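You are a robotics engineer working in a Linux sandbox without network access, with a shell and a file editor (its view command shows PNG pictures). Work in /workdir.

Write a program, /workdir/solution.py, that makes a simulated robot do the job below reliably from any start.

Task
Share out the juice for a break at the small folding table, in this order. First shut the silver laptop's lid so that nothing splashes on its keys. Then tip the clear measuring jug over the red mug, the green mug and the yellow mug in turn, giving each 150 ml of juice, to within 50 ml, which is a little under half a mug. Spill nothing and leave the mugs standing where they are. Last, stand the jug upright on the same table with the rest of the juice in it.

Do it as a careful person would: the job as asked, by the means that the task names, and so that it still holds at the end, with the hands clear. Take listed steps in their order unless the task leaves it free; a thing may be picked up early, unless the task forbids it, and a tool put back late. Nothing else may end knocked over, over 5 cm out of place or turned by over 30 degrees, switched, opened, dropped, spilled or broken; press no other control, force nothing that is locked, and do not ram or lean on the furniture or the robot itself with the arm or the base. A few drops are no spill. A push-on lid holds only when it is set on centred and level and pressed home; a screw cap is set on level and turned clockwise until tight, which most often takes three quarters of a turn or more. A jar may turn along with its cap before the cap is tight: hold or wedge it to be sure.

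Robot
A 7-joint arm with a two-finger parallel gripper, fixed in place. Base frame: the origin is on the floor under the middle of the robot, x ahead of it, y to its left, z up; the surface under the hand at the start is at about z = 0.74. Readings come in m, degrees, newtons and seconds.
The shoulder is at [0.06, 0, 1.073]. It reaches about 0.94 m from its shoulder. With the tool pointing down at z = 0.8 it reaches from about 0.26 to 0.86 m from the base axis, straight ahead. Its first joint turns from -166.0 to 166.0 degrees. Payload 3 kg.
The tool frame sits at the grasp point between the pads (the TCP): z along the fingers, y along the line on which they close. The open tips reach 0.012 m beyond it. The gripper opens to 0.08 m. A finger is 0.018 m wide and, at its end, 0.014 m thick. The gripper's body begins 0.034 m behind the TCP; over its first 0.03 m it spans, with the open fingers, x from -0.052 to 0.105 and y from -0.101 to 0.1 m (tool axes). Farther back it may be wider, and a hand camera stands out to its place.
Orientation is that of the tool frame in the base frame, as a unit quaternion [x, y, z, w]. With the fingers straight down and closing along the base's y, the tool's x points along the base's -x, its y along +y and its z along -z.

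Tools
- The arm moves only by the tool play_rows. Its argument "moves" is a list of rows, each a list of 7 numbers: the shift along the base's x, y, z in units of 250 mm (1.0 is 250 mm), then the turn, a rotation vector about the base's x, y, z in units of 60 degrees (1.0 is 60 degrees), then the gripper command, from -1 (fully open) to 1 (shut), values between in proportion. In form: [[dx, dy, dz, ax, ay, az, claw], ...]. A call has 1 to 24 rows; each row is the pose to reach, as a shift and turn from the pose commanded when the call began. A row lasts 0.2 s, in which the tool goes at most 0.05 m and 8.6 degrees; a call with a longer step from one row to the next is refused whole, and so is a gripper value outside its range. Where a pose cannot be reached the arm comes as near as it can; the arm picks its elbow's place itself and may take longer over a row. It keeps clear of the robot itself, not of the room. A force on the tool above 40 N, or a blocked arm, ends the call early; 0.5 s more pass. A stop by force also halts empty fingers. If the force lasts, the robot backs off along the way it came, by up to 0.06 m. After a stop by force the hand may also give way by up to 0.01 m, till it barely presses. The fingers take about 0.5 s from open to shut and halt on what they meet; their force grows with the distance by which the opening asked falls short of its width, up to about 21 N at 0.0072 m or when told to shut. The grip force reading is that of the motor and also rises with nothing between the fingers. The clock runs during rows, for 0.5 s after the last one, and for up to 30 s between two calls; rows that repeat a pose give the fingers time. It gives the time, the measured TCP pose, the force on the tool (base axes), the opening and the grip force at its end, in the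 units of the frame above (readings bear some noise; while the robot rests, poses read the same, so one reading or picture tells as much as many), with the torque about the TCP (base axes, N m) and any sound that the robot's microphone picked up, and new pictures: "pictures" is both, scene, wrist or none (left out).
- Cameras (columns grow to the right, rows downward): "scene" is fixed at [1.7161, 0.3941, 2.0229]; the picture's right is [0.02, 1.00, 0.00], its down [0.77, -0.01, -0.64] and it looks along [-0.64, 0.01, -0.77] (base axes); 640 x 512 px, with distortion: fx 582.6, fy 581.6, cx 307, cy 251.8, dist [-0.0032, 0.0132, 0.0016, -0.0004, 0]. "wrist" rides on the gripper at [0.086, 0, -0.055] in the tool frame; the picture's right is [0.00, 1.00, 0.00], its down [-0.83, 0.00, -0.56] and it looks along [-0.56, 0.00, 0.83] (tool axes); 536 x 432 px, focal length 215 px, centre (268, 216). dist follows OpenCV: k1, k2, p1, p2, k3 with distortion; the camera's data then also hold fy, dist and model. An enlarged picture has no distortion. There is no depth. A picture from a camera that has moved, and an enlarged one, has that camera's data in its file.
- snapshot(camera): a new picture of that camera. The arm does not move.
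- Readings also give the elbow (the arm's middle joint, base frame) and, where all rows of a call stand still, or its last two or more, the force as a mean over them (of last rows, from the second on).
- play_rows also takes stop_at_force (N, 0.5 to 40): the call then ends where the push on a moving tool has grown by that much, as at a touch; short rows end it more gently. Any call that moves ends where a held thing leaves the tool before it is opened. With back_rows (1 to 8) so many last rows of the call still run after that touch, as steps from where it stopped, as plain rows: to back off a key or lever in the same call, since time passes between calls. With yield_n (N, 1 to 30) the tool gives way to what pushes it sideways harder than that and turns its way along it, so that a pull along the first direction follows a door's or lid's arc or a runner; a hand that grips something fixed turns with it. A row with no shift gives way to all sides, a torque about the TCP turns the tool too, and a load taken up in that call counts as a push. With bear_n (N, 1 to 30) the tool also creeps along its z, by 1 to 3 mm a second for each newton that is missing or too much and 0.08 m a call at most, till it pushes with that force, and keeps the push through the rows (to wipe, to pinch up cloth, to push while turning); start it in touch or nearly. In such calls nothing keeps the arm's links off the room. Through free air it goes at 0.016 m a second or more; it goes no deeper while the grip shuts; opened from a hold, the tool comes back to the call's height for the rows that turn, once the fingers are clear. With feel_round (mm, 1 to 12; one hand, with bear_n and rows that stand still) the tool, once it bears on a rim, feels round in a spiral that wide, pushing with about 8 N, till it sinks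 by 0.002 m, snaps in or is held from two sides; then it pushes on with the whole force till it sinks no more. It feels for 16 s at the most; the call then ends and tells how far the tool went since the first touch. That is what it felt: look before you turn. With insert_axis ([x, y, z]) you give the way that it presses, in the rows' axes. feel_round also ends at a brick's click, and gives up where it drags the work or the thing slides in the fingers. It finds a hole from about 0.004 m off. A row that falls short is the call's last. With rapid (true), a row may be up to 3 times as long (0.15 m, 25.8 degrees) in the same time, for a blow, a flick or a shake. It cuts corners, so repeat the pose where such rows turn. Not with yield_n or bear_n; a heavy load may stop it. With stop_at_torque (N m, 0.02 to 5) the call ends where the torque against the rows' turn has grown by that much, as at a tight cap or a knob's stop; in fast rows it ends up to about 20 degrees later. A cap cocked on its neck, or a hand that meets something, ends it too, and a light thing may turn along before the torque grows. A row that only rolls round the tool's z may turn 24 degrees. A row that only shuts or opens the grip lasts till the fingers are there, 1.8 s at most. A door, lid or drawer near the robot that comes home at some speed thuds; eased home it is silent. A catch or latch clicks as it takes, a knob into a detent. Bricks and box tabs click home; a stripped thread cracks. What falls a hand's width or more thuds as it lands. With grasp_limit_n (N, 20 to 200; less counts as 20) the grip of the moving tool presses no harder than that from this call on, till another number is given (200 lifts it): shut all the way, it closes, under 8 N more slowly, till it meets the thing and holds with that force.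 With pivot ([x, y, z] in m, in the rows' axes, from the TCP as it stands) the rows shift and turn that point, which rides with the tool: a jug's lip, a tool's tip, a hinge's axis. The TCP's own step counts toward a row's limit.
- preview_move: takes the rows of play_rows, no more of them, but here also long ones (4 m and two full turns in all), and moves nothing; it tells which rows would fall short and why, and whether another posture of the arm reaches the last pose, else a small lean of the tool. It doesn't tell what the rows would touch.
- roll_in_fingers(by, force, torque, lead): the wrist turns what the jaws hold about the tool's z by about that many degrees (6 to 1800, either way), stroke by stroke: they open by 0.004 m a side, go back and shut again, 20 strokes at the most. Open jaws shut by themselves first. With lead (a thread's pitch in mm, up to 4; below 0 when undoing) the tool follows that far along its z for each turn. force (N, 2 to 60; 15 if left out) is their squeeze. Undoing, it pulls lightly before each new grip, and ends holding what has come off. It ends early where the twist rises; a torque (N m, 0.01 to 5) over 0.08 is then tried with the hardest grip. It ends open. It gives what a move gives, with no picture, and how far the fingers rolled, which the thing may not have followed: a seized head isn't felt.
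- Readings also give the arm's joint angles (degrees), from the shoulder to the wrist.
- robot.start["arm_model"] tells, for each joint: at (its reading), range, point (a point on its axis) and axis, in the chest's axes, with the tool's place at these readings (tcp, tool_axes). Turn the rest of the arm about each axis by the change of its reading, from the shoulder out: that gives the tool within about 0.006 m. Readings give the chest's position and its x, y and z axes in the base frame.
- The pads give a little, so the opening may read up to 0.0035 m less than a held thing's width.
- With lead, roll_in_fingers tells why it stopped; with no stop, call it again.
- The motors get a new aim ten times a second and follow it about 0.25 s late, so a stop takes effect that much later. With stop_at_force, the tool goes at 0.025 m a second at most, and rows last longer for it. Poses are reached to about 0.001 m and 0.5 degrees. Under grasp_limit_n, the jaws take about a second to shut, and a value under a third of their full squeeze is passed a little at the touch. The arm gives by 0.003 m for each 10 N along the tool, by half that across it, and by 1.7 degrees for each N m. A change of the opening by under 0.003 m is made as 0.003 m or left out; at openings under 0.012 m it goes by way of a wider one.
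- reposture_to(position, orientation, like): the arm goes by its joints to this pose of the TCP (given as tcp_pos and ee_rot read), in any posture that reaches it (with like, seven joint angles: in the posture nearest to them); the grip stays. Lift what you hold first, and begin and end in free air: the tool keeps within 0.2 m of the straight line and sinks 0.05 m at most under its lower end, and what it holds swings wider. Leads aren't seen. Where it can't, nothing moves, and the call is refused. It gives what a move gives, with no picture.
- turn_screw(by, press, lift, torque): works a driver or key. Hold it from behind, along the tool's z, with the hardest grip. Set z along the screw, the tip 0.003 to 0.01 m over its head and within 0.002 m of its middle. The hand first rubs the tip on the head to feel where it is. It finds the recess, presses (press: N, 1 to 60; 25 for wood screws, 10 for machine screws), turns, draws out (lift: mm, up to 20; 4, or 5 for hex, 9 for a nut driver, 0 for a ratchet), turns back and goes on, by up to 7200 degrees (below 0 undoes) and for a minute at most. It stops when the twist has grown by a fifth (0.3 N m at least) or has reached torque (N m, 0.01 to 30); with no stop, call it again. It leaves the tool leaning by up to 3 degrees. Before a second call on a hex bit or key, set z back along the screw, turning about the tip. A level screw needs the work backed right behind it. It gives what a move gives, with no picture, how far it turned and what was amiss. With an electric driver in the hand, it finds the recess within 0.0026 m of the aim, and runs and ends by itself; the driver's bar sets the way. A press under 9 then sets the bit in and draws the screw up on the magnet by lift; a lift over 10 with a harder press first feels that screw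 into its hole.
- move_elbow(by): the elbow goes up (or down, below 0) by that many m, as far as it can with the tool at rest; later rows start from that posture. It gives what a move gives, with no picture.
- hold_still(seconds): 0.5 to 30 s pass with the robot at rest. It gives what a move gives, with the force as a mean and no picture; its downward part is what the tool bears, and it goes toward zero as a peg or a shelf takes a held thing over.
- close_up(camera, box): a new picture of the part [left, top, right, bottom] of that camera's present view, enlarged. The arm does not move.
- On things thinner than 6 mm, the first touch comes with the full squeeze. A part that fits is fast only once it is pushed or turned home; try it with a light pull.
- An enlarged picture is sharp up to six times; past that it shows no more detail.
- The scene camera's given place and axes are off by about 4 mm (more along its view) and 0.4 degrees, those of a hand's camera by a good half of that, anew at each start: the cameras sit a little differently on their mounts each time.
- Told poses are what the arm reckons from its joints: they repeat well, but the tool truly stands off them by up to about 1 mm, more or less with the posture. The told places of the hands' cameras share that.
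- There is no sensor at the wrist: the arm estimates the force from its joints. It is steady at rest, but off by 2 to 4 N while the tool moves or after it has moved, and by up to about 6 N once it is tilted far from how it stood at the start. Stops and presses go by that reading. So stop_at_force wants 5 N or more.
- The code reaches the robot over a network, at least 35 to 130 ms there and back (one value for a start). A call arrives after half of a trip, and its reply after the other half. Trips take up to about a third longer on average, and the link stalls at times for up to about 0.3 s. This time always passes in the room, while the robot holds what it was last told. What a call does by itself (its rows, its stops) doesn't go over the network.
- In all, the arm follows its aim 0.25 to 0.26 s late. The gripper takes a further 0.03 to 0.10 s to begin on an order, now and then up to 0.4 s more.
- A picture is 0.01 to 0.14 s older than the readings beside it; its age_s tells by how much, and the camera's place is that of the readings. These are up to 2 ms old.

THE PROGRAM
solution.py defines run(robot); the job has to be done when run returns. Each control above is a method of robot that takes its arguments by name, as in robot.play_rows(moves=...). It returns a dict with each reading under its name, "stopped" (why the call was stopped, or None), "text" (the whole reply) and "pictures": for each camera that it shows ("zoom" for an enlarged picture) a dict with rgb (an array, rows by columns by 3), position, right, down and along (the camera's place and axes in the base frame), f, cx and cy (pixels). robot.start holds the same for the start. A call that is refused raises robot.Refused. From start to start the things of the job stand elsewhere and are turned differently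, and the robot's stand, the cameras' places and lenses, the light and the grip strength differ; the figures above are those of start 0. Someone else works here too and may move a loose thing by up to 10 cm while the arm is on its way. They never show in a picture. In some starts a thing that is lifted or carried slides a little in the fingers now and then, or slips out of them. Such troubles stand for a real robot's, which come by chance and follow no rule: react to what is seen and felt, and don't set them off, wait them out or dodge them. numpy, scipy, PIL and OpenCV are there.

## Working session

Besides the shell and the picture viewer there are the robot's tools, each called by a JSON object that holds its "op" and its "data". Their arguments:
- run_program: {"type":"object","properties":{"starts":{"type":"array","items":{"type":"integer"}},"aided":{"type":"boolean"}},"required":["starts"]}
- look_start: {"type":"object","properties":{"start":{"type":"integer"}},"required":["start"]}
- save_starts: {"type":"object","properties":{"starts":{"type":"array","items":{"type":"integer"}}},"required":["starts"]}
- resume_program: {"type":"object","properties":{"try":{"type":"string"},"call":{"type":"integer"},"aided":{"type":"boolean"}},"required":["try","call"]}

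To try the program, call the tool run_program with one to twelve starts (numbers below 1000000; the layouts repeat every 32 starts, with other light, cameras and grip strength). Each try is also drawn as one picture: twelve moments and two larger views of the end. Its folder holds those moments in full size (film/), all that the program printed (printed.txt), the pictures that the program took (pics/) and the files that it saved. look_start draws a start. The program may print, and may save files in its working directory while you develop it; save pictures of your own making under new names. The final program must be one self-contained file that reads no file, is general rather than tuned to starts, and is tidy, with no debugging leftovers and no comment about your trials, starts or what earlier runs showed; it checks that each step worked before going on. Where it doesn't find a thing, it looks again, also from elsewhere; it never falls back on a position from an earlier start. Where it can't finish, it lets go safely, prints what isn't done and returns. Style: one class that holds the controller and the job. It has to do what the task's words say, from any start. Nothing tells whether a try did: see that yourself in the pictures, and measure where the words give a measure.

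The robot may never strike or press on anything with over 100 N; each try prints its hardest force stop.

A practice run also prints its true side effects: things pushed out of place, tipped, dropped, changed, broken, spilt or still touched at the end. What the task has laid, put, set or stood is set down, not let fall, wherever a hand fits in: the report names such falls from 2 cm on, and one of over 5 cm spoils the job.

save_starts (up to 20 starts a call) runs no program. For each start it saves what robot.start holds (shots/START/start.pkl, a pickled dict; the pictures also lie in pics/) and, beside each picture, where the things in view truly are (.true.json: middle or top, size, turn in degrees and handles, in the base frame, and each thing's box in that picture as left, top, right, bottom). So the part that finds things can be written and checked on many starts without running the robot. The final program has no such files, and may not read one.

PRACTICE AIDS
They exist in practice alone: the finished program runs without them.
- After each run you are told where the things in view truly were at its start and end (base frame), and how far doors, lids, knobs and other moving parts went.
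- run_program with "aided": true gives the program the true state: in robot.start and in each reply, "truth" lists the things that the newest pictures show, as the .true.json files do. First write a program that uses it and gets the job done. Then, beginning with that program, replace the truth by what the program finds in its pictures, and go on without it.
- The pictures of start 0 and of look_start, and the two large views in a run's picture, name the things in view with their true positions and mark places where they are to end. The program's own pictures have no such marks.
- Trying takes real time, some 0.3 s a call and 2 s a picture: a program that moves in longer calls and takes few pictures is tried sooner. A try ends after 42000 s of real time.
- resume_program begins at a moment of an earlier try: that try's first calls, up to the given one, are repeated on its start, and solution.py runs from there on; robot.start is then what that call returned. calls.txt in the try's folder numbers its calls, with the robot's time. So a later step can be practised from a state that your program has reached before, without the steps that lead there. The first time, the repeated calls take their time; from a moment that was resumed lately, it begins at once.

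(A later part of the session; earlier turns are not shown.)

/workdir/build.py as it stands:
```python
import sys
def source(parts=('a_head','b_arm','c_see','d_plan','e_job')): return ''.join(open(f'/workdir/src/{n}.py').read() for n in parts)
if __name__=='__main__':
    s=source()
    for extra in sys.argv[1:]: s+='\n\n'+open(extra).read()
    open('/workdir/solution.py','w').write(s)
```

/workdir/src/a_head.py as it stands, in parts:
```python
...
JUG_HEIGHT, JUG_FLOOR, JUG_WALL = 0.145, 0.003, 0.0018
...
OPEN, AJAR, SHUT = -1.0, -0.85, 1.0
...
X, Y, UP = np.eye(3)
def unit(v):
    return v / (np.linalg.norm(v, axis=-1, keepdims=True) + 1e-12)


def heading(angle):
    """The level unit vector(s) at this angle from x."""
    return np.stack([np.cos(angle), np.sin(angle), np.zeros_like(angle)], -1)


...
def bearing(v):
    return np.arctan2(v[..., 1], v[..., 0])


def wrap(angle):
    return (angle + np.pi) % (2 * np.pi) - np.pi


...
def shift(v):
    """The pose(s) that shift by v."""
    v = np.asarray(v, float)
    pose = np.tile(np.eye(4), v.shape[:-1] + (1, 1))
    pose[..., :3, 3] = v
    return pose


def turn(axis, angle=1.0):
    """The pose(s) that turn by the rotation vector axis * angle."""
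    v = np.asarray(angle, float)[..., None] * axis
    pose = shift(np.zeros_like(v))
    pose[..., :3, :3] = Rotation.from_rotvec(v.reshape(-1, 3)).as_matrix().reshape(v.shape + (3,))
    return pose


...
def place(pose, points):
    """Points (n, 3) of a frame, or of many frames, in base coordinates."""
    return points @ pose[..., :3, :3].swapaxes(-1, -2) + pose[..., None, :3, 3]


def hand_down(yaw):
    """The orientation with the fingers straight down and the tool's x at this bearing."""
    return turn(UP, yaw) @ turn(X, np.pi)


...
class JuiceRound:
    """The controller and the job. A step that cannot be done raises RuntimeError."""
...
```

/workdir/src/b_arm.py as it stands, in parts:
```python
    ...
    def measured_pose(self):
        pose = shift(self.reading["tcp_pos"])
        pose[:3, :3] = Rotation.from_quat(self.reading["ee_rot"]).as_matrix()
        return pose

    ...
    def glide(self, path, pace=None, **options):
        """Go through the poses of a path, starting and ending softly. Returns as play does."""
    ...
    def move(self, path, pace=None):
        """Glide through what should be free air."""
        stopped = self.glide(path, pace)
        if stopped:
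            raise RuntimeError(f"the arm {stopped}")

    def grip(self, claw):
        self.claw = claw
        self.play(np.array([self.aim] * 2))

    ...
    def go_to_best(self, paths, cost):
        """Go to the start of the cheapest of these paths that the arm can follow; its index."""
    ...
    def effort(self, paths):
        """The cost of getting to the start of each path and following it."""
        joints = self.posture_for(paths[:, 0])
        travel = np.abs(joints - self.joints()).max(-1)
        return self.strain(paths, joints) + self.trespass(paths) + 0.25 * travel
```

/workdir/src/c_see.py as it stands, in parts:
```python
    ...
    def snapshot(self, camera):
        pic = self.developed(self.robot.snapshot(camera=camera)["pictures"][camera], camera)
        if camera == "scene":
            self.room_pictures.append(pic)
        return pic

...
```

View /workdir/v/a.png

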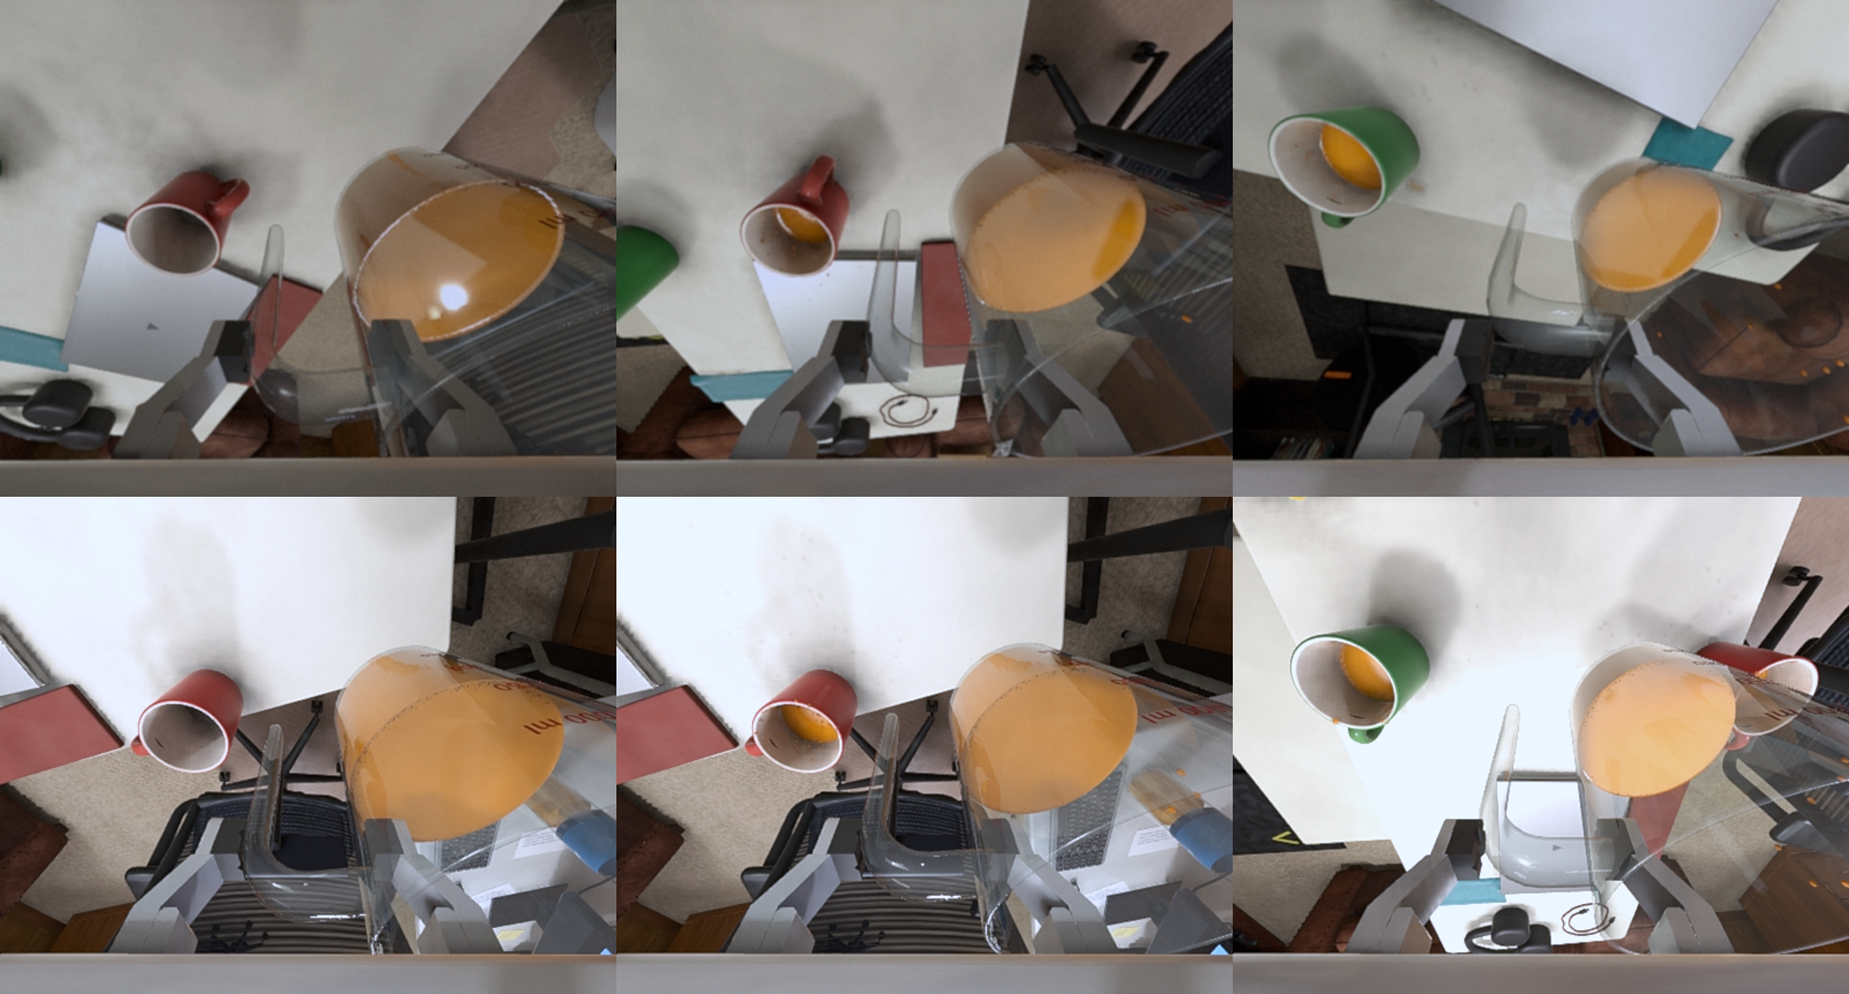

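```bash
cd /workdir && cat > exp1.py <<'E'
PHI=np.radians(0); DUR=110
def run(robot):
    log=open('log.txt','w'); J=JuiceRound(robot)
    def truth(o): return next((t for t in o.get('truth',[]) if t['name']=='measuring jug'),None)
    t=truth(robot.start)
    if t is None: print('no jug'); return
    a=np.radians(t['yaw']); foot=np.r_[t['centre'][:2],.74]-.015*heading(a); J.places['jug']=foot
    J.on_table+=[foot+.3*X,foot+.3*Y,foot-.3*Y]
    jug=shift(foot)@turn(UP,a); G=[]
    for side in(1,-1):
        G.append(jug@shift([.056,0,JUG_HEIGHT-.030])@turn(Y,PHI)@shift([.024,0,0])@hand_down(side*np.pi/2))
    paths=shift(np.outer([0.11,0.055,0,0.05],UP))@np.array(G)[:,None]; J.claw=-1 if PHI else AJAR
    J.move(shift(max(0,1.05-J.aim[2,3])*UP)@J.aim)
    k=J.go_to_best(paths,J.effort(paths)); above,near,grasp,lifted=paths[k]
    J.move(near); t2=truth(J.reading)
    if t2 and np.linalg.norm(np.array(t2['centre'])-t['centre'])>.004: print('MOVED',t['centre'],t2['centre']); return
    s=J.glide(grasp,(.005,1.),stop_at_force=8)
    if s: print('stop on way down',J.reading['tcp_pos'],grasp[:3,3]); J.move(above); return
    J.grip(SHUT); J.hold=np.linalg.inv(J.measured_pose())@jug; last=[None]
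    def note(tag,force=False):
        o=J.reading; t=truth(o)
        if t is None: return True
        F=J.measured_pose()@J.hold; Fi=np.linalg.inv(F)
        c,h=place(Fi,np.array([t['centre'],t['handles'][0]]))*1e3; v=np.r_[c,h]
        line=f"{tag} t={o['clock']:.1f} c={(c-[15,0,72.5]).round(0).tolist()} h={(h-[95,0,80]).round(0).tolist()} yaw={np.degrees(wrap(np.radians(t['yaw'])-bearing(F[:3,0]))):.0f} tilt={t['tilt']} w={o['grip_width']} g={o['grasp_force']}"
        print(line,file=log,flush=True)
        if force or last[0] is None or np.abs(v-last[0]).max()>3: print(line); last[0]=v
        return o['grip_width']>.042 and not o['stopped']
    note('shut'); J.glide(lifted,(.008,1.)); ok=note('lift',True); t0=J.reading['clock']; n=0
    inward=unit((J.shoulder+[.5,0,0]-foot)*[1,1,0]); base=J.aim; J.glide(shift(.07*UP)@base,(.01,1.))
    while ok and J.reading['clock']-t0<DUR:
        n+=1; J.glide(shift(.07*UP+.1*(n%2)*np.cross(UP,unit((foot-J.shoulder)*[1,1,0]))*-np.sign(foot[1]))@base); ok=note('move')
    note('end',True); J.robot.snapshot(camera='wrist')
E
python build.py exp1.py
```

```text
(no output)
```

{"op": "run_program", "data": {"starts": [10,31,2,3,4,5,6,7], "aided": true}}

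```text
start 10: the program ran to its end; ended at 99 s after 55 calls; force stops 0; side effects: jug was dropped, not set down; something was spilt; picture: runs/013_start10/film.png
truly, at the start (base frame, m): laptop lid middle [0.802, 0.405, 0.822], turned to 37.5 degrees (shut 0.0, open 125.0); measuring jug middle [0.345, 0.496, 0.812], turned -71.0 degrees; mug middle [0.553, 0.387, 0.787], turned 151.0 degrees; mug middle [0.623, 0.135, 0.787], turned -106.0 degrees; mug middle [0.244, 0.339, 0.787], turned -2.0 degrees; far studio speaker middle [-0.13, 0.54, 1.025], turned 150.0 degrees
truly, at the end (base frame, m): laptop lid middle [0.802, 0.405, 0.822], turned to 37.5 degrees (shut 0.0, open 125.0); measuring jug middle [0.401, 0.45, 0.812], turned -77.0 degrees; mug middle [0.553, 0.387, 0.787], turned 151.0 degrees; mug middle [0.623, 0.135, 0.787], turned -106.0 degrees; mug middle [0.244, 0.339, 0.787], turned -2.0 degrees; small folding table top [0.74, 0.34, 0.74], turned -180.0 degrees; laptop middle [0.8, 0.38, 0.747], turned -4.0 degrees
truly, parts that move: laptop lid turns from 0 (shut) to 125 (open) degrees: 37.5 at the start, 37.5 to 37.5 on the way, 37.5 at the end
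shut t=12.3 c=[4.0, -0.0, 1.0] h=[5.0, 0.0, 0.0] yaw=0 tilt=0 w=0.0486 g=24.9
lift t=14.3 c=[6.0, 0.0, -5.0] h=[6.0, 0.0, -1.0] yaw=-0 tilt=4 w=0.0479 g=23.7
move t=41.7 c=[6.0, 1.0, -10.0] h=[6.0, 0.0, -5.0] yaw=-0 tilt=4 w=0.0479 g=23.8
move t=52.3 c=[7.0, 1.0, -16.0] h=[6.0, 3.0, -10.0] yaw=2 tilt=5 w=0.0479 g=23.1
move t=63.0 c=[8.0, 0.0, -19.0] h=[7.0, 5.0, -13.0] yaw=4 tilt=4 w=0.0475 g=22.1
move t=67.0 c=[7.0, 0.0, -24.0] h=[7.0, 8.0, -19.0] yaw=5 tilt=4 w=0.0464 g=24.7
move t=98.7 c=[20.0, 0.0, -119.0] h=[20.0, -8.0, -119.0] yaw=-6 tilt=0 w=0.0 g=18.0
end t=98.7 c=[20.0, 0.0, -119.0] h=[20.0, -8.0, -119.0] yaw=-6 tilt=0 w=0.0 g=18.0

start 31: the program ran to its end; ended at 81 s after 44 calls; force stops 0; side effects: jug was dropped, not set down; picture: runs/013_start31/film.png
truly, at the start (base frame, m): laptop lid middle [0.802, 0.505, 0.822], turned to 37.5 degrees (shut 0.0, open 125.0); measuring jug middle [0.294, 0.599, 0.812], turned -9.0 degrees; mug middle [0.507, 0.667, 0.787], turned 4.0 degrees; mug middle [0.484, 0.279, 0.787], turned -20.0 degrees; mug middle [0.306, 0.235, 0.787], turned 52.0 degrees; small folding table top [0.74, 0.44, 0.74], turned -180.0 degrees
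truly, at the end (base frame, m): laptop lid middle [0.802, 0.505, 0.822], turned to 37.5 degrees (shut 0.0, open 125.0); measuring jug middle [0.406, 0.562, 0.812], turned -1.0 degrees; mug middle [0.507, 0.667, 0.787], turned 4.0 degrees; mug middle [0.484, 0.279, 0.787], turned -20.0 degrees; mug middle [0.306, 0.235, 0.787], turned 52.0 degrees; small folding table top [0.74, 0.44, 0.74], turned -180.0 degrees; slim keyboard box middle [0.78, 0.65, 0.746], turned -179.0 degrees; laptop middle [0.8, 0.48, 0.747], turned -4.0 degrees
truly, parts that move: laptop lid turns from 0 (shut) to 125 (open) degrees: 37.5 at the start, 37.5 to 37.5 on the way, 37.5 at the end
shut t=13.4 c=[3.0, -1.0, 0.0] h=[3.0, -0.0, -1.0] yaw=0 tilt=0 w=0.0488 g=33.5
lift t=15.6 c=[6.0, 0.0, -6.0] h=[5.0, 0.0, -1.0] yaw=-0 tilt=4 w=0.048 g=30.7
move t=23.2 c=[5.0, -0.0, -10.0] h=[5.0, 2.0, -5.0] yaw=2 tilt=4 w=0.048 g=30.6
move t=26.8 c=[6.0, 1.0, -14.0] h=[5.0, 5.0, -9.0] yaw=4 tilt=4 w=0.0476 g=29.7
move t=35.6 c=[6.0, 1.0, -20.0] h=[6.0, 9.0, -14.0] yaw=6 tilt=4 w=0.0464 g=26.4
move t=73.5 c=[7.0, -0.0, -25.0] h=[6.0, 9.0, -19.0] yaw=7 tilt=4 w=0.0452 g=28.3
move t=81.0 c=[18.0, -1.0, -121.0] h=[18.0, 11.0, -120.0] yaw=8 tilt=0 w=0.0 g=25.6
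end t=81.0 c=[18.0, -1.0, -121.0] h=[18.0, 11.0, -120.0] yaw=8 tilt=0 w=0.0 g=25.6

start 2: the program ran to its end; ended at 126 s after 66 calls; force stops 0; side effects: jug is still touched; picture: runs/013_start2/film.png
truly, at the start (base frame, m): laptop lid middle [0.802, 0.455, 0.822], turned to 37.5 degrees (shut 0.0, open 125.0); measuring jug middle [0.287, 0.592, 0.812], turned -4.0 degrees; mug middle [0.49, 0.416, 0.787], turned -2.0 degrees; mug middle [0.466, 0.25, 0.787], turned -26.0 degrees; mug middle [0.265, 0.238, 0.787], turned -85.0 degrees; small folding table top [0.74, 0.39, 0.74], turned -180.0 degrees
truly, at the end (base frame, m): laptop lid middle [0.802, 0.455, 0.822], turned to 37.5 degrees (shut 0.0, open 125.0); measuring jug middle [0.386, 0.558, 0.926], turned -5.0 degrees; mug middle [0.49, 0.416, 0.787], turned -2.0 degrees; mug middle [0.466, 0.25, 0.787], turned -26.0 degrees; mug middle [0.265, 0.238, 0.787], turned -85.0 degrees; slim keyboard box middle [0.78, 0.6, 0.746], turned -179.0 degrees; laptop middle [0.8, 0.43, 0.747], turned -4.0 degrees
truly, parts that move: laptop lid turns from 0 (shut) to 125 (open) degrees: 37.5 at the start, 37.5 to 37.5 on the way, 37.5 at the end; mesh office chair backrest turns from 0 (shut) to 18 (open) degrees: -0 at the start, -0 to -0 on the way, -0 at the end
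shut t=12.8 c=[2.0, 0.0, 1.0] h=[2.0, -1.0, 0.0] yaw=-1 tilt=0 w=0.0485 g=28.5
lift t=14.7 c=[4.0, 1.0, -6.0] h=[5.0, -1.0, -1.0] yaw=-1 tilt=4 w=0.048 g=27.3
end t=125.8 c=[5.0, 1.0, -6.0] h=[4.0, -1.0, -0.0] yaw=-1 tilt=4 w=0.048 g=26.7

start 3: the program ran to its end; ended at 125 s after 70 calls; force stops 0; side effects: jug is still touched; picture: runs/013_start3/film.png
truly, at the start (base frame, m): laptop lid middle [0.802, 0.504, 0.822], turned to 37.5 degrees (shut 0.0, open 125.0); measuring jug middle [0.286, 0.566, 0.812], turned 166.0 degrees; mug middle [0.461, 0.594, 0.787], turned 66.0 degrees; mug middle [0.525, 0.294, 0.787], turned 115.0 degrees; mug middle [0.369, 0.417, 0.787], turned 163.0 degrees; small folding table top [0.74, 0.44, 0.74], turned 180.0 degrees; far studio speaker middle [-0.13, 0.64, 1.025], turned 150.0 degrees
truly, at the end (base frame, m): laptop lid middle [0.802, 0.504, 0.822], turned to 37.5 degrees (shut 0.0, open 125.0); measuring jug middle [0.372, 0.528, 0.925], turned 166.0 degrees; mug middle [0.461, 0.594, 0.787], turned 66.0 degrees; mug middle [0.525, 0.294, 0.787], turned 115.0 degrees; mug middle [0.369, 0.417, 0.787], turned 163.0 degrees
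truly, parts that move: laptop lid turns from 0 (shut) to 125 (open) degrees: 37.5 at the start, 37.5 to 37.5 on the way, 37.5 at the end
shut t=12.8 c=[2.0, -0.0, 0.0] h=[2.0, -0.0, -1.0] yaw=0 tilt=1 w=0.0486 g=30.3
lift t=14.8 c=[5.0, 0.0, -6.0] h=[5.0, -0.0, -1.0] yaw=-0 tilt=4 w=0.0478 g=28.4
end t=125.2 c=[6.0, 1.0, -6.0] h=[5.0, -0.0, -1.0] yaw=-0 tilt=4 w=0.0478 g=28.0

start 4: the program ran to its end; ended at 125 s after 71 calls; force stops 0; side effects: jug is still touched; picture: runs/013_start4/film.png
truly, at the start (base frame, m): laptop lid middle [0.802, 0.504, 0.822], turned to 37.5 degrees (shut 0.0, open 125.0); measuring jug middle [0.317, 0.606, 0.812], turned 158.0 degrees; mug middle [0.543, 0.524, 0.787], turned -89.0 degrees; mug middle [0.693, 0.256, 0.787], turned -37.0 degrees; mug middle [0.305, 0.354, 0.787], turned -23.0 degrees; small folding table top [0.74, 0.44, 0.74], turned 180.0 degrees
truly, at the end (base frame, m): laptop lid middle [0.802, 0.504, 0.822], turned to 37.5 degrees (shut 0.0, open 125.0); measuring jug middle [0.312, 0.608, 0.928], turned 158.0 degrees; mug middle [0.543, 0.524, 0.787], turned -89.0 degrees; mug middle [0.693, 0.256, 0.787], turned -37.0 degrees; mug middle [0.305, 0.354, 0.787], turned -23.0 degrees; small folding table top [0.74, 0.44, 0.74], turned 180.0 degrees; far studio speaker middle [-0.13, 0.64, 1.025], turned 150.0 degrees; juice bottle middle [0.056, 0.951, 0.847], turned 180.0 degrees
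truly, parts that move: laptop lid turns from 0 (shut) to 125 (open) degrees: 37.5 at the start, 37.5 to 37.5 on the way, 37.5 at the end
shut t=12.4 c=[2.0, -0.0, 0.0] h=[2.0, -1.0, -0.0] yaw=0 tilt=0 w=0.0483 g=38.1
lift t=14.3 c=[3.0, -1.0, -4.0] h=[4.0, -0.0, -1.0] yaw=0 tilt=3 w=0.0479 g=35.9
end t=125.3 c=[4.0, -0.0, -4.0] h=[4.0, -0.0, -0.0] yaw=0 tilt=3 w=0.0479 g=37.0

start 5: the program ran to its end; ended at 126 s after 69 calls; force stops 1, the hardest at 41 N; side effects: jug is still touched; picture: runs/013_start5/film.png
truly, at the start (base frame, m): laptop lid middle [0.852, 0.454, 0.822], turned to 37.5 degrees (shut 0.0, open 125.0); measuring jug middle [0.355, 0.481, 0.812], turned -110.0 degrees; mug middle [0.543, 0.488, 0.787], turned 22.0 degrees; mug middle [0.63, 0.219, 0.787], turned 144.0 degrees; mug middle [0.367, 0.215, 0.787], turned -4.0 degrees; small folding table top [0.79, 0.39, 0.74], turned 180.0 degrees
truly, at the end (base frame, m): laptop lid middle [0.852, 0.454, 0.822], turned to 37.5 degrees (shut 0.0, open 125.0); measuring jug middle [0.352, 0.476, 0.925], turned -110.0 degrees; mug middle [0.543, 0.488, 0.787], turned 22.0 degrees; mug middle [0.63, 0.219, 0.787], turned 144.0 degrees; mug middle [0.367, 0.215, 0.787], turned -4.0 degrees; small folding table top [0.79, 0.39, 0.74], turned 180.0 degrees; far studio speaker middle [-0.08, 0.59, 1.025], turned 150.0 degrees
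truly, parts that move: laptop lid turns from 0 (shut) to 125 (open) degrees: 37.5 at the start, 37.5 to 37.5 on the way, 37.5 at the end
shut t=13.7 c=[2.0, 2.0, 0.0] h=[3.0, 0.0, 1.0] yaw=-1 tilt=0 w=0.0481 g=36.6
lift t=15.7 c=[3.0, 2.0, -1.0] h=[3.0, 1.0, 1.0] yaw=-1 tilt=4 w=0.0481 g=34.8
end t=126.2 c=[2.0, 2.0, -1.0] h=[3.0, 1.0, 1.0] yaw=-1 tilt=4 w=0.0481 g=35.3

start 6: the program ran to its end; ended at 125 s after 70 calls; force stops 0; side effects: jug is still touched; picture: runs/013_start6/film.png
truly, at the start (base frame, m): laptop lid middle [0.802, 0.454, 0.822], turned to 37.5 degrees (shut 0.0, open 125.0); measuring jug middle [0.304, 0.57, 0.812], turned -22.0 degrees; mug middle [0.481, 0.584, 0.787], turned 108.0 degrees; mug middle [0.363, 0.373, 0.787], turned -87.0 degrees; mug middle [0.426, 0.19, 0.787], turned -175.0 degrees; small folding table top [0.74, 0.39, 0.74], turned 180.0 degrees
truly, at the end (base frame, m): laptop lid middle [0.802, 0.454, 0.822], turned to 37.5 degrees (shut 0.0, open 125.0); measuring jug middle [0.402, 0.531, 0.915], turned -25.0 degrees; mug middle [0.481, 0.584, 0.787], turned 108.0 degrees; mug middle [0.363, 0.373, 0.787], turned -87.0 degrees; mug middle [0.426, 0.19, 0.787], turned -175.0 degrees; small folding table top [0.74, 0.39, 0.74], turned 180.0 degrees; slim keyboard box middle [0.78, 0.6, 0.746], turned -179.0 degrees; laptop middle [0.8, 0.43, 0.747], turned -4.0 degrees
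truly, parts that move: laptop lid turns from 0 (shut) to 125 (open) degrees: 37.5 at the start, 37.5 to 37.5 on the way, 37.5 at the end
shut t=12.0 c=[2.0, 1.0, 0.0] h=[2.0, -0.0, -1.0] yaw=0 tilt=1 w=0.0487 g=33.7
lift t=13.9 c=[4.0, 1.0, -5.0] h=[4.0, -0.0, -1.0] yaw=-0 tilt=3 w=0.0478 g=32.4
move t=28.6 c=[5.0, 1.0, -10.0] h=[5.0, -0.0, -3.0] yaw=0 tilt=4 w=0.0478 g=32.6
move t=35.7 c=[5.0, -0.0, -16.0] h=[5.0, -3.0, -10.0] yaw=-2 tilt=4 w=0.0476 g=31.5
end t=124.9 c=[6.0, 1.0, -18.0] h=[5.0, -4.0, -12.0] yaw=-3 tilt=4 w=0.0476 g=30.8

start 7: the program ran to its end; ended at 55 s after 30 calls; force stops 1, the hardest at 85 N; side effects: jug was dropped, not set down; something was spilt; picture: runs/013_start7/film.png
truly, at the start (base frame, m): laptop lid middle [0.802, 0.454, 0.822], turned to 37.5 degrees (shut 0.0, open 125.0); measuring jug middle [0.332, 0.479, 0.812], turned 139.0 degrees; mug middle [0.51, 0.586, 0.787], turned -108.0 degrees; mug middle [0.556, 0.277, 0.787], turned 40.0 degrees; mug middle [0.307, 0.224, 0.787], turned 9.0 degrees; small folding table top [0.74, 0.39, 0.74], turned 180.0 degrees
truly, at the end (base frame, m): laptop lid middle [0.802, 0.454, 0.822], turned to 37.5 degrees (shut 0.0, open 125.0); measuring jug middle [0.407, 0.428, 0.812], turned 151.0 degrees; mug middle [0.51, 0.586, 0.787], turned -108.0 degrees; mug middle [0.556, 0.277, 0.787], turned 40.0 degrees; mug middle [0.307, 0.224, 0.787], turned 9.0 degrees; small folding table top [0.74, 0.39, 0.74], turned 180.0 degrees
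truly, parts that move: laptop lid turns from 0 (shut) to 125 (open) degrees: 37.5 at the start, 37.5 to 37.5 on the way, 37.5 at the end
shut t=12.8 c=[3.0, -1.0, 0.0] h=[4.0, -1.0, 2.0] yaw=0 tilt=1 w=0.0481 g=39.0
lift t=14.8 c=[6.0, -1.0, -1.0] h=[5.0, -1.0, 2.0] yaw=-0 tilt=4 w=0.0478 g=38.1
move t=18.9 c=[5.0, -1.0, -8.0] h=[5.0, -1.0, -4.0] yaw=0 tilt=5 w=0.0478 g=37.1
move t=38.7 c=[6.0, -1.0, -12.0] h=[5.0, -1.0, -7.0] yaw=0 tilt=5 w=0.0476 g=37.2
move t=42.3 c=[6.0, -0.0, -17.0] h=[6.0, 1.0, -14.0] yaw=1 tilt=5 w=0.0471 g=33.7
move t=47.7 c=[6.0, -1.0, -23.0] h=[6.0, 4.0, -19.0] yaw=3 tilt=5 w=0.0451 g=39.2
move t=54.8 c=[-2.0, 4.0, -114.0] h=[-3.0, 20.0, -116.0] yaw=12 tilt=0 w=0.0 g=30.4
end t=54.8 c=[-2.0, 4.0, -114.0] h=[-3.0, 20.0, -116.0] yaw=12 tilt=0 w=0.0 g=30.4
```

```bash
cd /workdir && head -12 runs/013_start7/calls.txt runs/013_start5/calls.txt runs/013_start4/calls.txt | cut -c1-160; cat > exp1.py <<'E'
PHI=np.radians(12); DUR=100; GENTLY=True
def run(robot):
    log=open('log.txt','w'); J=JuiceRound(robot); pr=robot.play_rows
    class W:
        Refused=robot.Refused; start=robot.start; preview_move=staticmethod(robot.preview_move); snapshot=staticmethod(robot.snapshot)
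        @staticmethod
        def play_rows(**k):
            o=pr(**k)
            if o['stopped']: print('STOP',o['clock'],o['text'][:260].replace('\n',' | '))
            return o
    J.robot=W
    def truth(o): return next((t for t in o.get('truth',[]) if t['name']=='measuring jug'),None)
    t=truth(robot.start)
    a=np.radians(t['yaw']); foot=np.r_[t['centre'][:2],.74]-.015*heading(a); J.places['jug']=foot
    J.on_table+=[foot+.3*X,foot+.3*Y,foot-.3*Y]
    jug=shift(foot)@turn(UP,a); G=[]
    for side in(1,-1):
        G.append(jug@shift([.0545,0,.121])@turn(Y,PHI)@shift([.0245,0,-.006])@hand_down(side*np.pi/2))
    paths=shift(np.outer([0.11,0.055,0,0.05],UP))@np.array(G)[:,None]; J.claw=AJAR
    J.move(shift(max(0,1.05-J.aim[2,3])*UP)@J.aim)
    k=J.go_to_best(paths,J.effort(paths)); above,near,grasp,lifted=paths[k]
    J.move(near); t2=truth(J.reading)
    if t2 and np.linalg.norm(np.array(t2['centre'])-t['centre'])>.004: print('MOVED',t['centre'],t2['centre']); return
    s=J.glide(grasp,(.005,1.),stop_at_force=8)
    if s: print('stop on way down',J.reading['tcp_pos'],grasp[:3,3]); J.move(above); return
    F0=np.array(J.reading['wrist_force'])
    for w in (.056,.052,.048,.044,0):
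        J.grip(1-w/.04); print(' close',w,J.reading['grip_width'],(J.reading['wrist_force']-F0).round(1).tolist(),truth(J.reading)['tilt'],end=';')
    print()
    J.hold=np.linalg.inv(grasp)@jug; last=[None]
    def note(tag,force=False):
        o=J.reading; t=truth(o)
        if t is None: return True
        F=J.measured_pose()@J.hold; Fi=np.linalg.inv(F)
        c,h=place(Fi,np.array([t['centre'],t['handles'][0]]))*1e3; v=np.r_[c,h]
        line=f"{tag} t={o['clock']:.1f} c={(c-[15,0,72.5]).round(0).tolist()} h={(h-[95,0,80]).round(0).tolist()} yaw={np.degrees(wrap(np.radians(t['yaw'])-bearing(F[:3,0]))):.0f} sag={t['tilt']-np.degrees(np.arccos(min(1,F[2,2]))):.1f} w={o['grip_width']} g={o['grasp_force']}"
        print(line,file=log,flush=True)
        if force or last[0] is None or np.abs(v-last[0]).max()>3: print(line); last[0]=v
        return o['grip_width']>.044 and not o['stopped']
    note('shut'); J.glide(lifted,(.008,1.)); ok=note('lift',True); t0=J.reading['clock']; n=0
    base=shift(.07*UP)@J.aim; J.glide(base,(.01,1.)); tip=base@J.hold@shift([0,0,.1])@turn(Y,-np.radians(28))@shift([0,0,-.1])@np.linalg.inv(J.hold)
    while ok and J.reading['clock']-t0<DUR:
        n+=1; J.glide(tip if n%2 else base); ok=note('tilt' if n%2 else 'move',n<3)
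    note('end',True); J.robot.snapshot(camera='wrist')
    if J.reading['grip_width']>.01:
        J.glide(base); J.glide(shift(-.06*UP)@base); J.glide(shift(-.13*UP)@base,(.004,1.),stop_at_force=6); J.grip(AJAR); J.glide(base)
E
python build.py exp1.py
```

```text
==> runs/013_start7/calls.txt <==
1 2.9 s play_rows
2 3.2 s preview_move
3 7.4 s play_rows
4 8.6 s play_rows
5 11.9 s play_rows
6 12.8 s play_rows
7 14.8 s play_rows
8 17.1 s play_rows
9 18.9 s play_rows
10 20.7 s play_rows
11 22.5 s play_rows
12 24.3 s play_rows

==> runs/013_start5/calls.txt <==
1 3.1 s play_rows
2 3.3 s preview_move
3 8.4 s play_rows
4 9.6 s play_rows
5 12.9 s play_rows
6 13.7 s play_rows
7 15.7 s play_rows
8 17.9 s play_rows
9 19.7 s play_rows
10 21.4 s play_rows
11 23.2 s play_rows
12 25.0 s play_rows

==> runs/013_start4/calls.txt <==
1 2.8 s play_rows
2 2.9 s preview_move
3 6.8 s play_rows
4 8.0 s play_rows
5 11.2 s play_rows
6 12.4 s play_rows
7 14.3 s play_rows
8 16.4 s play_rows
9 18.2 s play_rows
10 19.9 s play_rows
11 21.7 s play_rows
12 23.4 s play_rows
```

{"op": "run_program", "data": {"starts": [10,31,5,7], "aided": true}}

```text
start 10: the program ran to its end; ended at 20 s after 13 calls; force stops 0; side effects: none; picture: runs/014_start10/film.png
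truly, at the start (base frame, m): laptop lid middle [0.802, 0.405, 0.822], turned to 37.5 degrees (shut 0.0, open 125.0); measuring jug middle [0.345, 0.496, 0.812], turned -71.0 degrees; mug middle [0.553, 0.387, 0.787], turned 151.0 degrees; mug middle [0.623, 0.135, 0.787], turned -106.0 degrees; mug middle [0.244, 0.339, 0.787], turned -2.0 degrees; far studio speaker middle [-0.13, 0.54, 1.025], turned 150.0 degrees
truly, at the end (base frame, m): laptop lid middle [0.802, 0.405, 0.822], turned to 37.5 degrees (shut 0.0, open 125.0); measuring jug middle [0.347, 0.494, 0.812], turned -71.0 degrees; mug middle [0.553, 0.387, 0.787], turned 151.0 degrees; mug middle [0.623, 0.135, 0.787], turned -106.0 degrees; mug middle [0.244, 0.339, 0.787], turned -2.0 degrees
truly, parts that move: laptop lid turns from 0 (shut) to 125 (open) degrees: 37.5 at the start, 37.5 to 37.5 on the way, 37.5 at the end
 close 0.056 0.0562 [0.0, -0.1, 0.0] 0; close 0.052 0.0522 [-0.3, 0.4, 0.1] 0; close 0.048 0.0511 [-0.6, 0.2, -0.1] 0; close 0.044 0.0511 [-0.8, 0.8, 0.1] 0; close 0 0.0511 [-1.1, 0.6, 0.5] 0;
shut t=15.6 c=[-0.0, -1.0, 1.0] h=[0.0, -1.0, -0.0] yaw=0 sag=-0.3 w=0.0511 g=24.0
STOP 17.5 clock: 17.5 | tcp_pos: [0.3655, 0.4377, 0.9004] | ee_rot: [-0.164, 0.981, 0.104, -0.017] | wrist_force: [0.9, 0.3, -0.2] | wrist_torque: [0.1, 0.26, -0.09] | grip_width: 0.0 | grasp_force: 19.6 | joint angles: [65.1, 11.1, -10.7, 134.6, 24.5, 29.6, 14.9] | elbow: [0.1332, 0.1
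lift t=17.5 c=[3.0, 1.0, -51.0] h=[3.0, 1.0, -50.0] yaw=0 sag=-0.1 w=0.0 g=19.6
end t=19.7 c=[3.0, 1.0, -121.0] h=[3.0, 1.0, -121.0] yaw=0 sag=-0.1 w=0.0 g=19.4

start 31: the program ran to its end; ended at 133 s after 63 calls; force stops 0; side effects: none; picture: runs/014_start31/film.png
truly, at the start (base frame, m): laptop lid middle [0.802, 0.505, 0.822], turned to 37.5 degrees (shut 0.0, open 125.0); measuring jug middle [0.294, 0.599, 0.812], turned -9.0 degrees; mug middle [0.507, 0.667, 0.787], turned 4.0 degrees; mug middle [0.484, 0.279, 0.787], turned -20.0 degrees; mug middle [0.306, 0.235, 0.787], turned 52.0 degrees; small folding table top [0.74, 0.44, 0.74], turned -180.0 degrees
truly, at the end (base frame, m): laptop lid middle [0.802, 0.505, 0.822], turned to 37.5 degrees (shut 0.0, open 125.0); measuring jug middle [0.284, 0.601, 0.812], turned -3.0 degrees; mug middle [0.507, 0.667, 0.787], turned 4.0 degrees
truly, parts that move: laptop lid turns from 0 (shut) to 125 (open) degrees: 37.5 at the start, 37.5 to 37.5 on the way, 37.5 at the end
 close 0.056 0.0562 [-0.1, 0.0, 0.1] 0; close 0.052 0.0523 [1.0, -0.7, -0.2] 0; close 0.048 0.0511 [-0.1, -0.5, 0.4] 0; close 0.044 0.0511 [-0.9, 0.0, 0.9] 0; close 0 0.0511 [-1.0, -0.1, 0.8] 0;
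shut t=18.4 c=[-0.0, 0.0, 2.0] h=[-0.0, 1.0, 0.0] yaw=0 sag=-0.6 w=0.0511 g=31.9
lift t=20.4 c=[-0.0, 0.0, 0.0] h=[-0.0, 1.0, -0.0] yaw=1 sag=0.9 w=0.0511 g=31.3
tilt t=24.9 c=[-2.0, 0.0, 2.0] h=[-1.0, 1.0, -1.0] yaw=1 sag=-2.5 w=0.0503 g=29.7
move t=27.8 c=[-1.0, -0.0, 2.0] h=[-1.0, 2.0, -2.0] yaw=1 sag=1.7 w=0.0503 g=29.8
move t=40.9 c=[-3.0, 0.0, 2.0] h=[-2.0, 3.0, -5.0] yaw=1 sag=4.9 w=0.0491 g=33.1
move t=53.9 c=[-5.0, 1.0, 1.0] h=[-3.0, 5.0, -8.0] yaw=3 sag=5.6 w=0.048 g=29.4
move t=93.8 c=[-5.0, 1.0, -0.0] h=[-5.0, 8.0, -12.0] yaw=5 sag=7.6 w=0.0476 g=27.0
end t=122.5 c=[-6.0, 1.0, -1.0] h=[-6.0, 8.0, -12.0] yaw=6 sag=-8.0 w=0.0476 g=26.6
STOP 129.9 clock: 129.9 | tcp_pos: [0.3556, 0.5887, 0.8545] | ee_rot: [-0.646, 0.756, 0.08, -0.069] | wrist_force: [3.4, -0.8, -8.6] | wrist_torque: [0.04, -0.08, -0.01] | grip_width: 0.0476 | grasp_force: 27.4 | joint angles: [46.0, 38.1, 17.2, 98.2, 1.0, 49.4, -21.7] | elbow: [0.2209,

start 5: the program ran to its end; ended at 133 s after 61 calls; force stops 0; side effects: none; picture: runs/014_start5/film.png
truly, at the start (base frame, m): laptop lid middle [0.852, 0.454, 0.822], turned to 37.5 degrees (shut 0.0, open 125.0); measuring jug middle [0.355, 0.481, 0.812], turned -110.0 degrees; mug middle [0.543, 0.488, 0.787], turned 22.0 degrees; mug middle [0.63, 0.219, 0.787], turned 144.0 degrees; mug middle [0.367, 0.215, 0.787], turned -4.0 degrees; small folding table top [0.79, 0.39, 0.74], turned 180.0 degrees
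truly, at the end (base frame, m): laptop lid middle [0.852, 0.454, 0.822], turned to 37.5 degrees (shut 0.0, open 125.0); measuring jug middle [0.357, 0.488, 0.812], turned -111.0 degrees; mug middle [0.543, 0.488, 0.787], turned 22.0 degrees; mug middle [0.63, 0.219, 0.787], turned 144.0 degrees; mug middle [0.367, 0.215, 0.787], turned -4.0 degrees; small folding table top [0.79, 0.39, 0.74], turned 180.0 degrees
truly, parts that move: laptop lid turns from 0 (shut) to 125 (open) degrees: 37.5 at the start, 37.5 to 37.5 on the way, 37.5 at the end
 close 0.056 0.0559 [0.0, 0.0, 0.0] 0; close 0.052 0.0523 [-0.7, -1.2, 0.0] 0; close 0.048 0.0512 [0.0, 0.6, 1.4] 0; close 0.044 0.051 [0.1, 0.5, 1.1] 0; close 0 0.051 [0.3, 0.6, 0.5] 0;
shut t=18.2 c=[-1.0, -0.0, 1.0] h=[-0.0, 0.0, 0.0] yaw=0 sag=-0.3 w=0.051 g=35.4
lift t=20.1 c=[-0.0, 0.0, 0.0] h=[-1.0, 0.0, 0.0] yaw=-0 sag=-0.4 w=0.0507 g=34.8
tilt t=24.5 c=[-1.0, -0.0, 1.0] h=[-1.0, 0.0, -1.0] yaw=0 sag=-1.5 w=0.0504 g=33.3
move t=26.7 c=[-1.0, -0.0, 1.0] h=[-1.0, 0.0, -1.0] yaw=0 sag=0.6 w=0.0504 g=33.1
end t=120.9 c=[-3.0, -0.0, 3.0] h=[-2.0, -0.0, -3.0] yaw=0 sag=-4.0 w=0.0494 g=29.4
STOP 129.2 clock: 129.2 | tcp_pos: [0.3334, 0.4234, 0.8493] | ee_rot: [0.174, 0.979, 0.101, 0.017] | wrist_force: [0.6, 0.1, -6.3] | wrist_torque: [-0.38, 0.24, 0.31] | grip_width: 0.0494 | grasp_force: 29.8 | joint angles: [9.0, 20.3, 41.6, 141.8, -37.2, 14.6, 103.0] | elbow: [0.217, 0

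start 7: the program ran to its end; ended at 131 s after 62 calls; force stops 0; side effects: none; picture: runs/014_start7/film.png
truly, at the start (base frame, m): laptop lid middle [0.802, 0.454, 0.822], turned to 37.5 degrees (shut 0.0, open 125.0); measuring jug middle [0.332, 0.479, 0.812], turned 139.0 degrees; mug middle [0.51, 0.586, 0.787], turned -108.0 degrees; mug middle [0.556, 0.277, 0.787], turned 40.0 degrees; mug middle [0.307, 0.224, 0.787], turned 9.0 degrees; small folding table top [0.74, 0.39, 0.74], turned 180.0 degrees
truly, at the end (base frame, m): laptop lid middle [0.802, 0.454, 0.822], turned to 37.5 degrees (shut 0.0, open 125.0); measuring jug middle [0.341, 0.47, 0.812], turned 147.0 degrees; mug middle [0.51, 0.586, 0.787], turned -108.0 degrees; mug middle [0.556, 0.277, 0.787], turned 40.0 degrees; mug middle [0.307, 0.224, 0.787], turned 9.0 degrees; small folding table top [0.74, 0.39, 0.74], turned 180.0 degrees
truly, parts that move: laptop lid turns from 0 (shut) to 125 (open) degrees: 37.5 at the start, 37.5 to 37.5 on the way, 37.5 at the end
 close 0.056 0.0559 [0.1, -0.1, -0.9] 0; close 0.052 0.0522 [-0.6, 0.5, -1.0] 0; close 0.048 0.0513 [-1.1, -1.1, -0.8] 0; close 0.044 0.0508 [-0.7, -0.4, -0.4] 0; close 0 0.0508 [-0.7, -0.5, -0.6] 0;
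shut t=17.5 c=[-1.0, 0.0, 1.0] h=[-1.0, -0.0, -0.0] yaw=0 sag=-0.4 w=0.0508 g=37.7
lift t=19.6 c=[-2.0, 0.0, 0.0] h=[-1.0, 0.0, -1.0] yaw=0 sag=0.7 w=0.0508 g=38.0
tilt t=24.1 c=[-3.0, 0.0, 2.0] h=[-2.0, 0.0, -2.0] yaw=-0 sag=-2.6 w=0.0499 g=34.1
move t=26.3 c=[-3.0, 0.0, 2.0] h=[-2.0, 0.0, -2.0] yaw=0 sag=2.7 w=0.0497 g=33.7
move t=35.3 c=[-7.0, -0.0, 3.0] h=[-6.0, -0.0, -7.0] yaw=-0 sag=7.6 w=0.0481 g=36.0
tilt t=51.2 c=[-6.0, 1.0, 1.0] h=[-6.0, 4.0, -11.0] yaw=2 sag=-7.7 w=0.0478 g=35.2
move t=76.2 c=[-7.0, 1.0, -2.0] h=[-7.0, 6.0, -12.0] yaw=4 sag=7.8 w=0.0476 g=34.0
tilt t=96.6 c=[-8.0, 1.0, -5.0] h=[-8.0, 9.0, -17.0] yaw=6 sag=-8.6 w=0.0471 g=33.2
move t=98.9 c=[-9.0, 1.0, -10.0] h=[-8.0, 11.0, -21.0] yaw=8 sag=7.7 w=0.0467 g=32.4
end t=121.2 c=[-9.0, 1.0, -10.0] h=[-9.0, 11.0, -21.0] yaw=8 sag=7.5 w=0.0467 g=31.5
STOP 127.8 clock: 127.8 | tcp_pos: [0.2853, 0.5206, 0.8628] | ee_rot: [-0.411, 0.905, -0.098, 0.045] | wrist_force: [1.8, -1.1, -4.0] | wrist_torque: [0.38, 0.6, 0.06] | grip_width: 0.0467 | grasp_force: 38.1 | joint angles: [33.9, 28.4, 36.4, 118.2, -38.3, 49.5, 46.8] | elbow: [0.2059,
```

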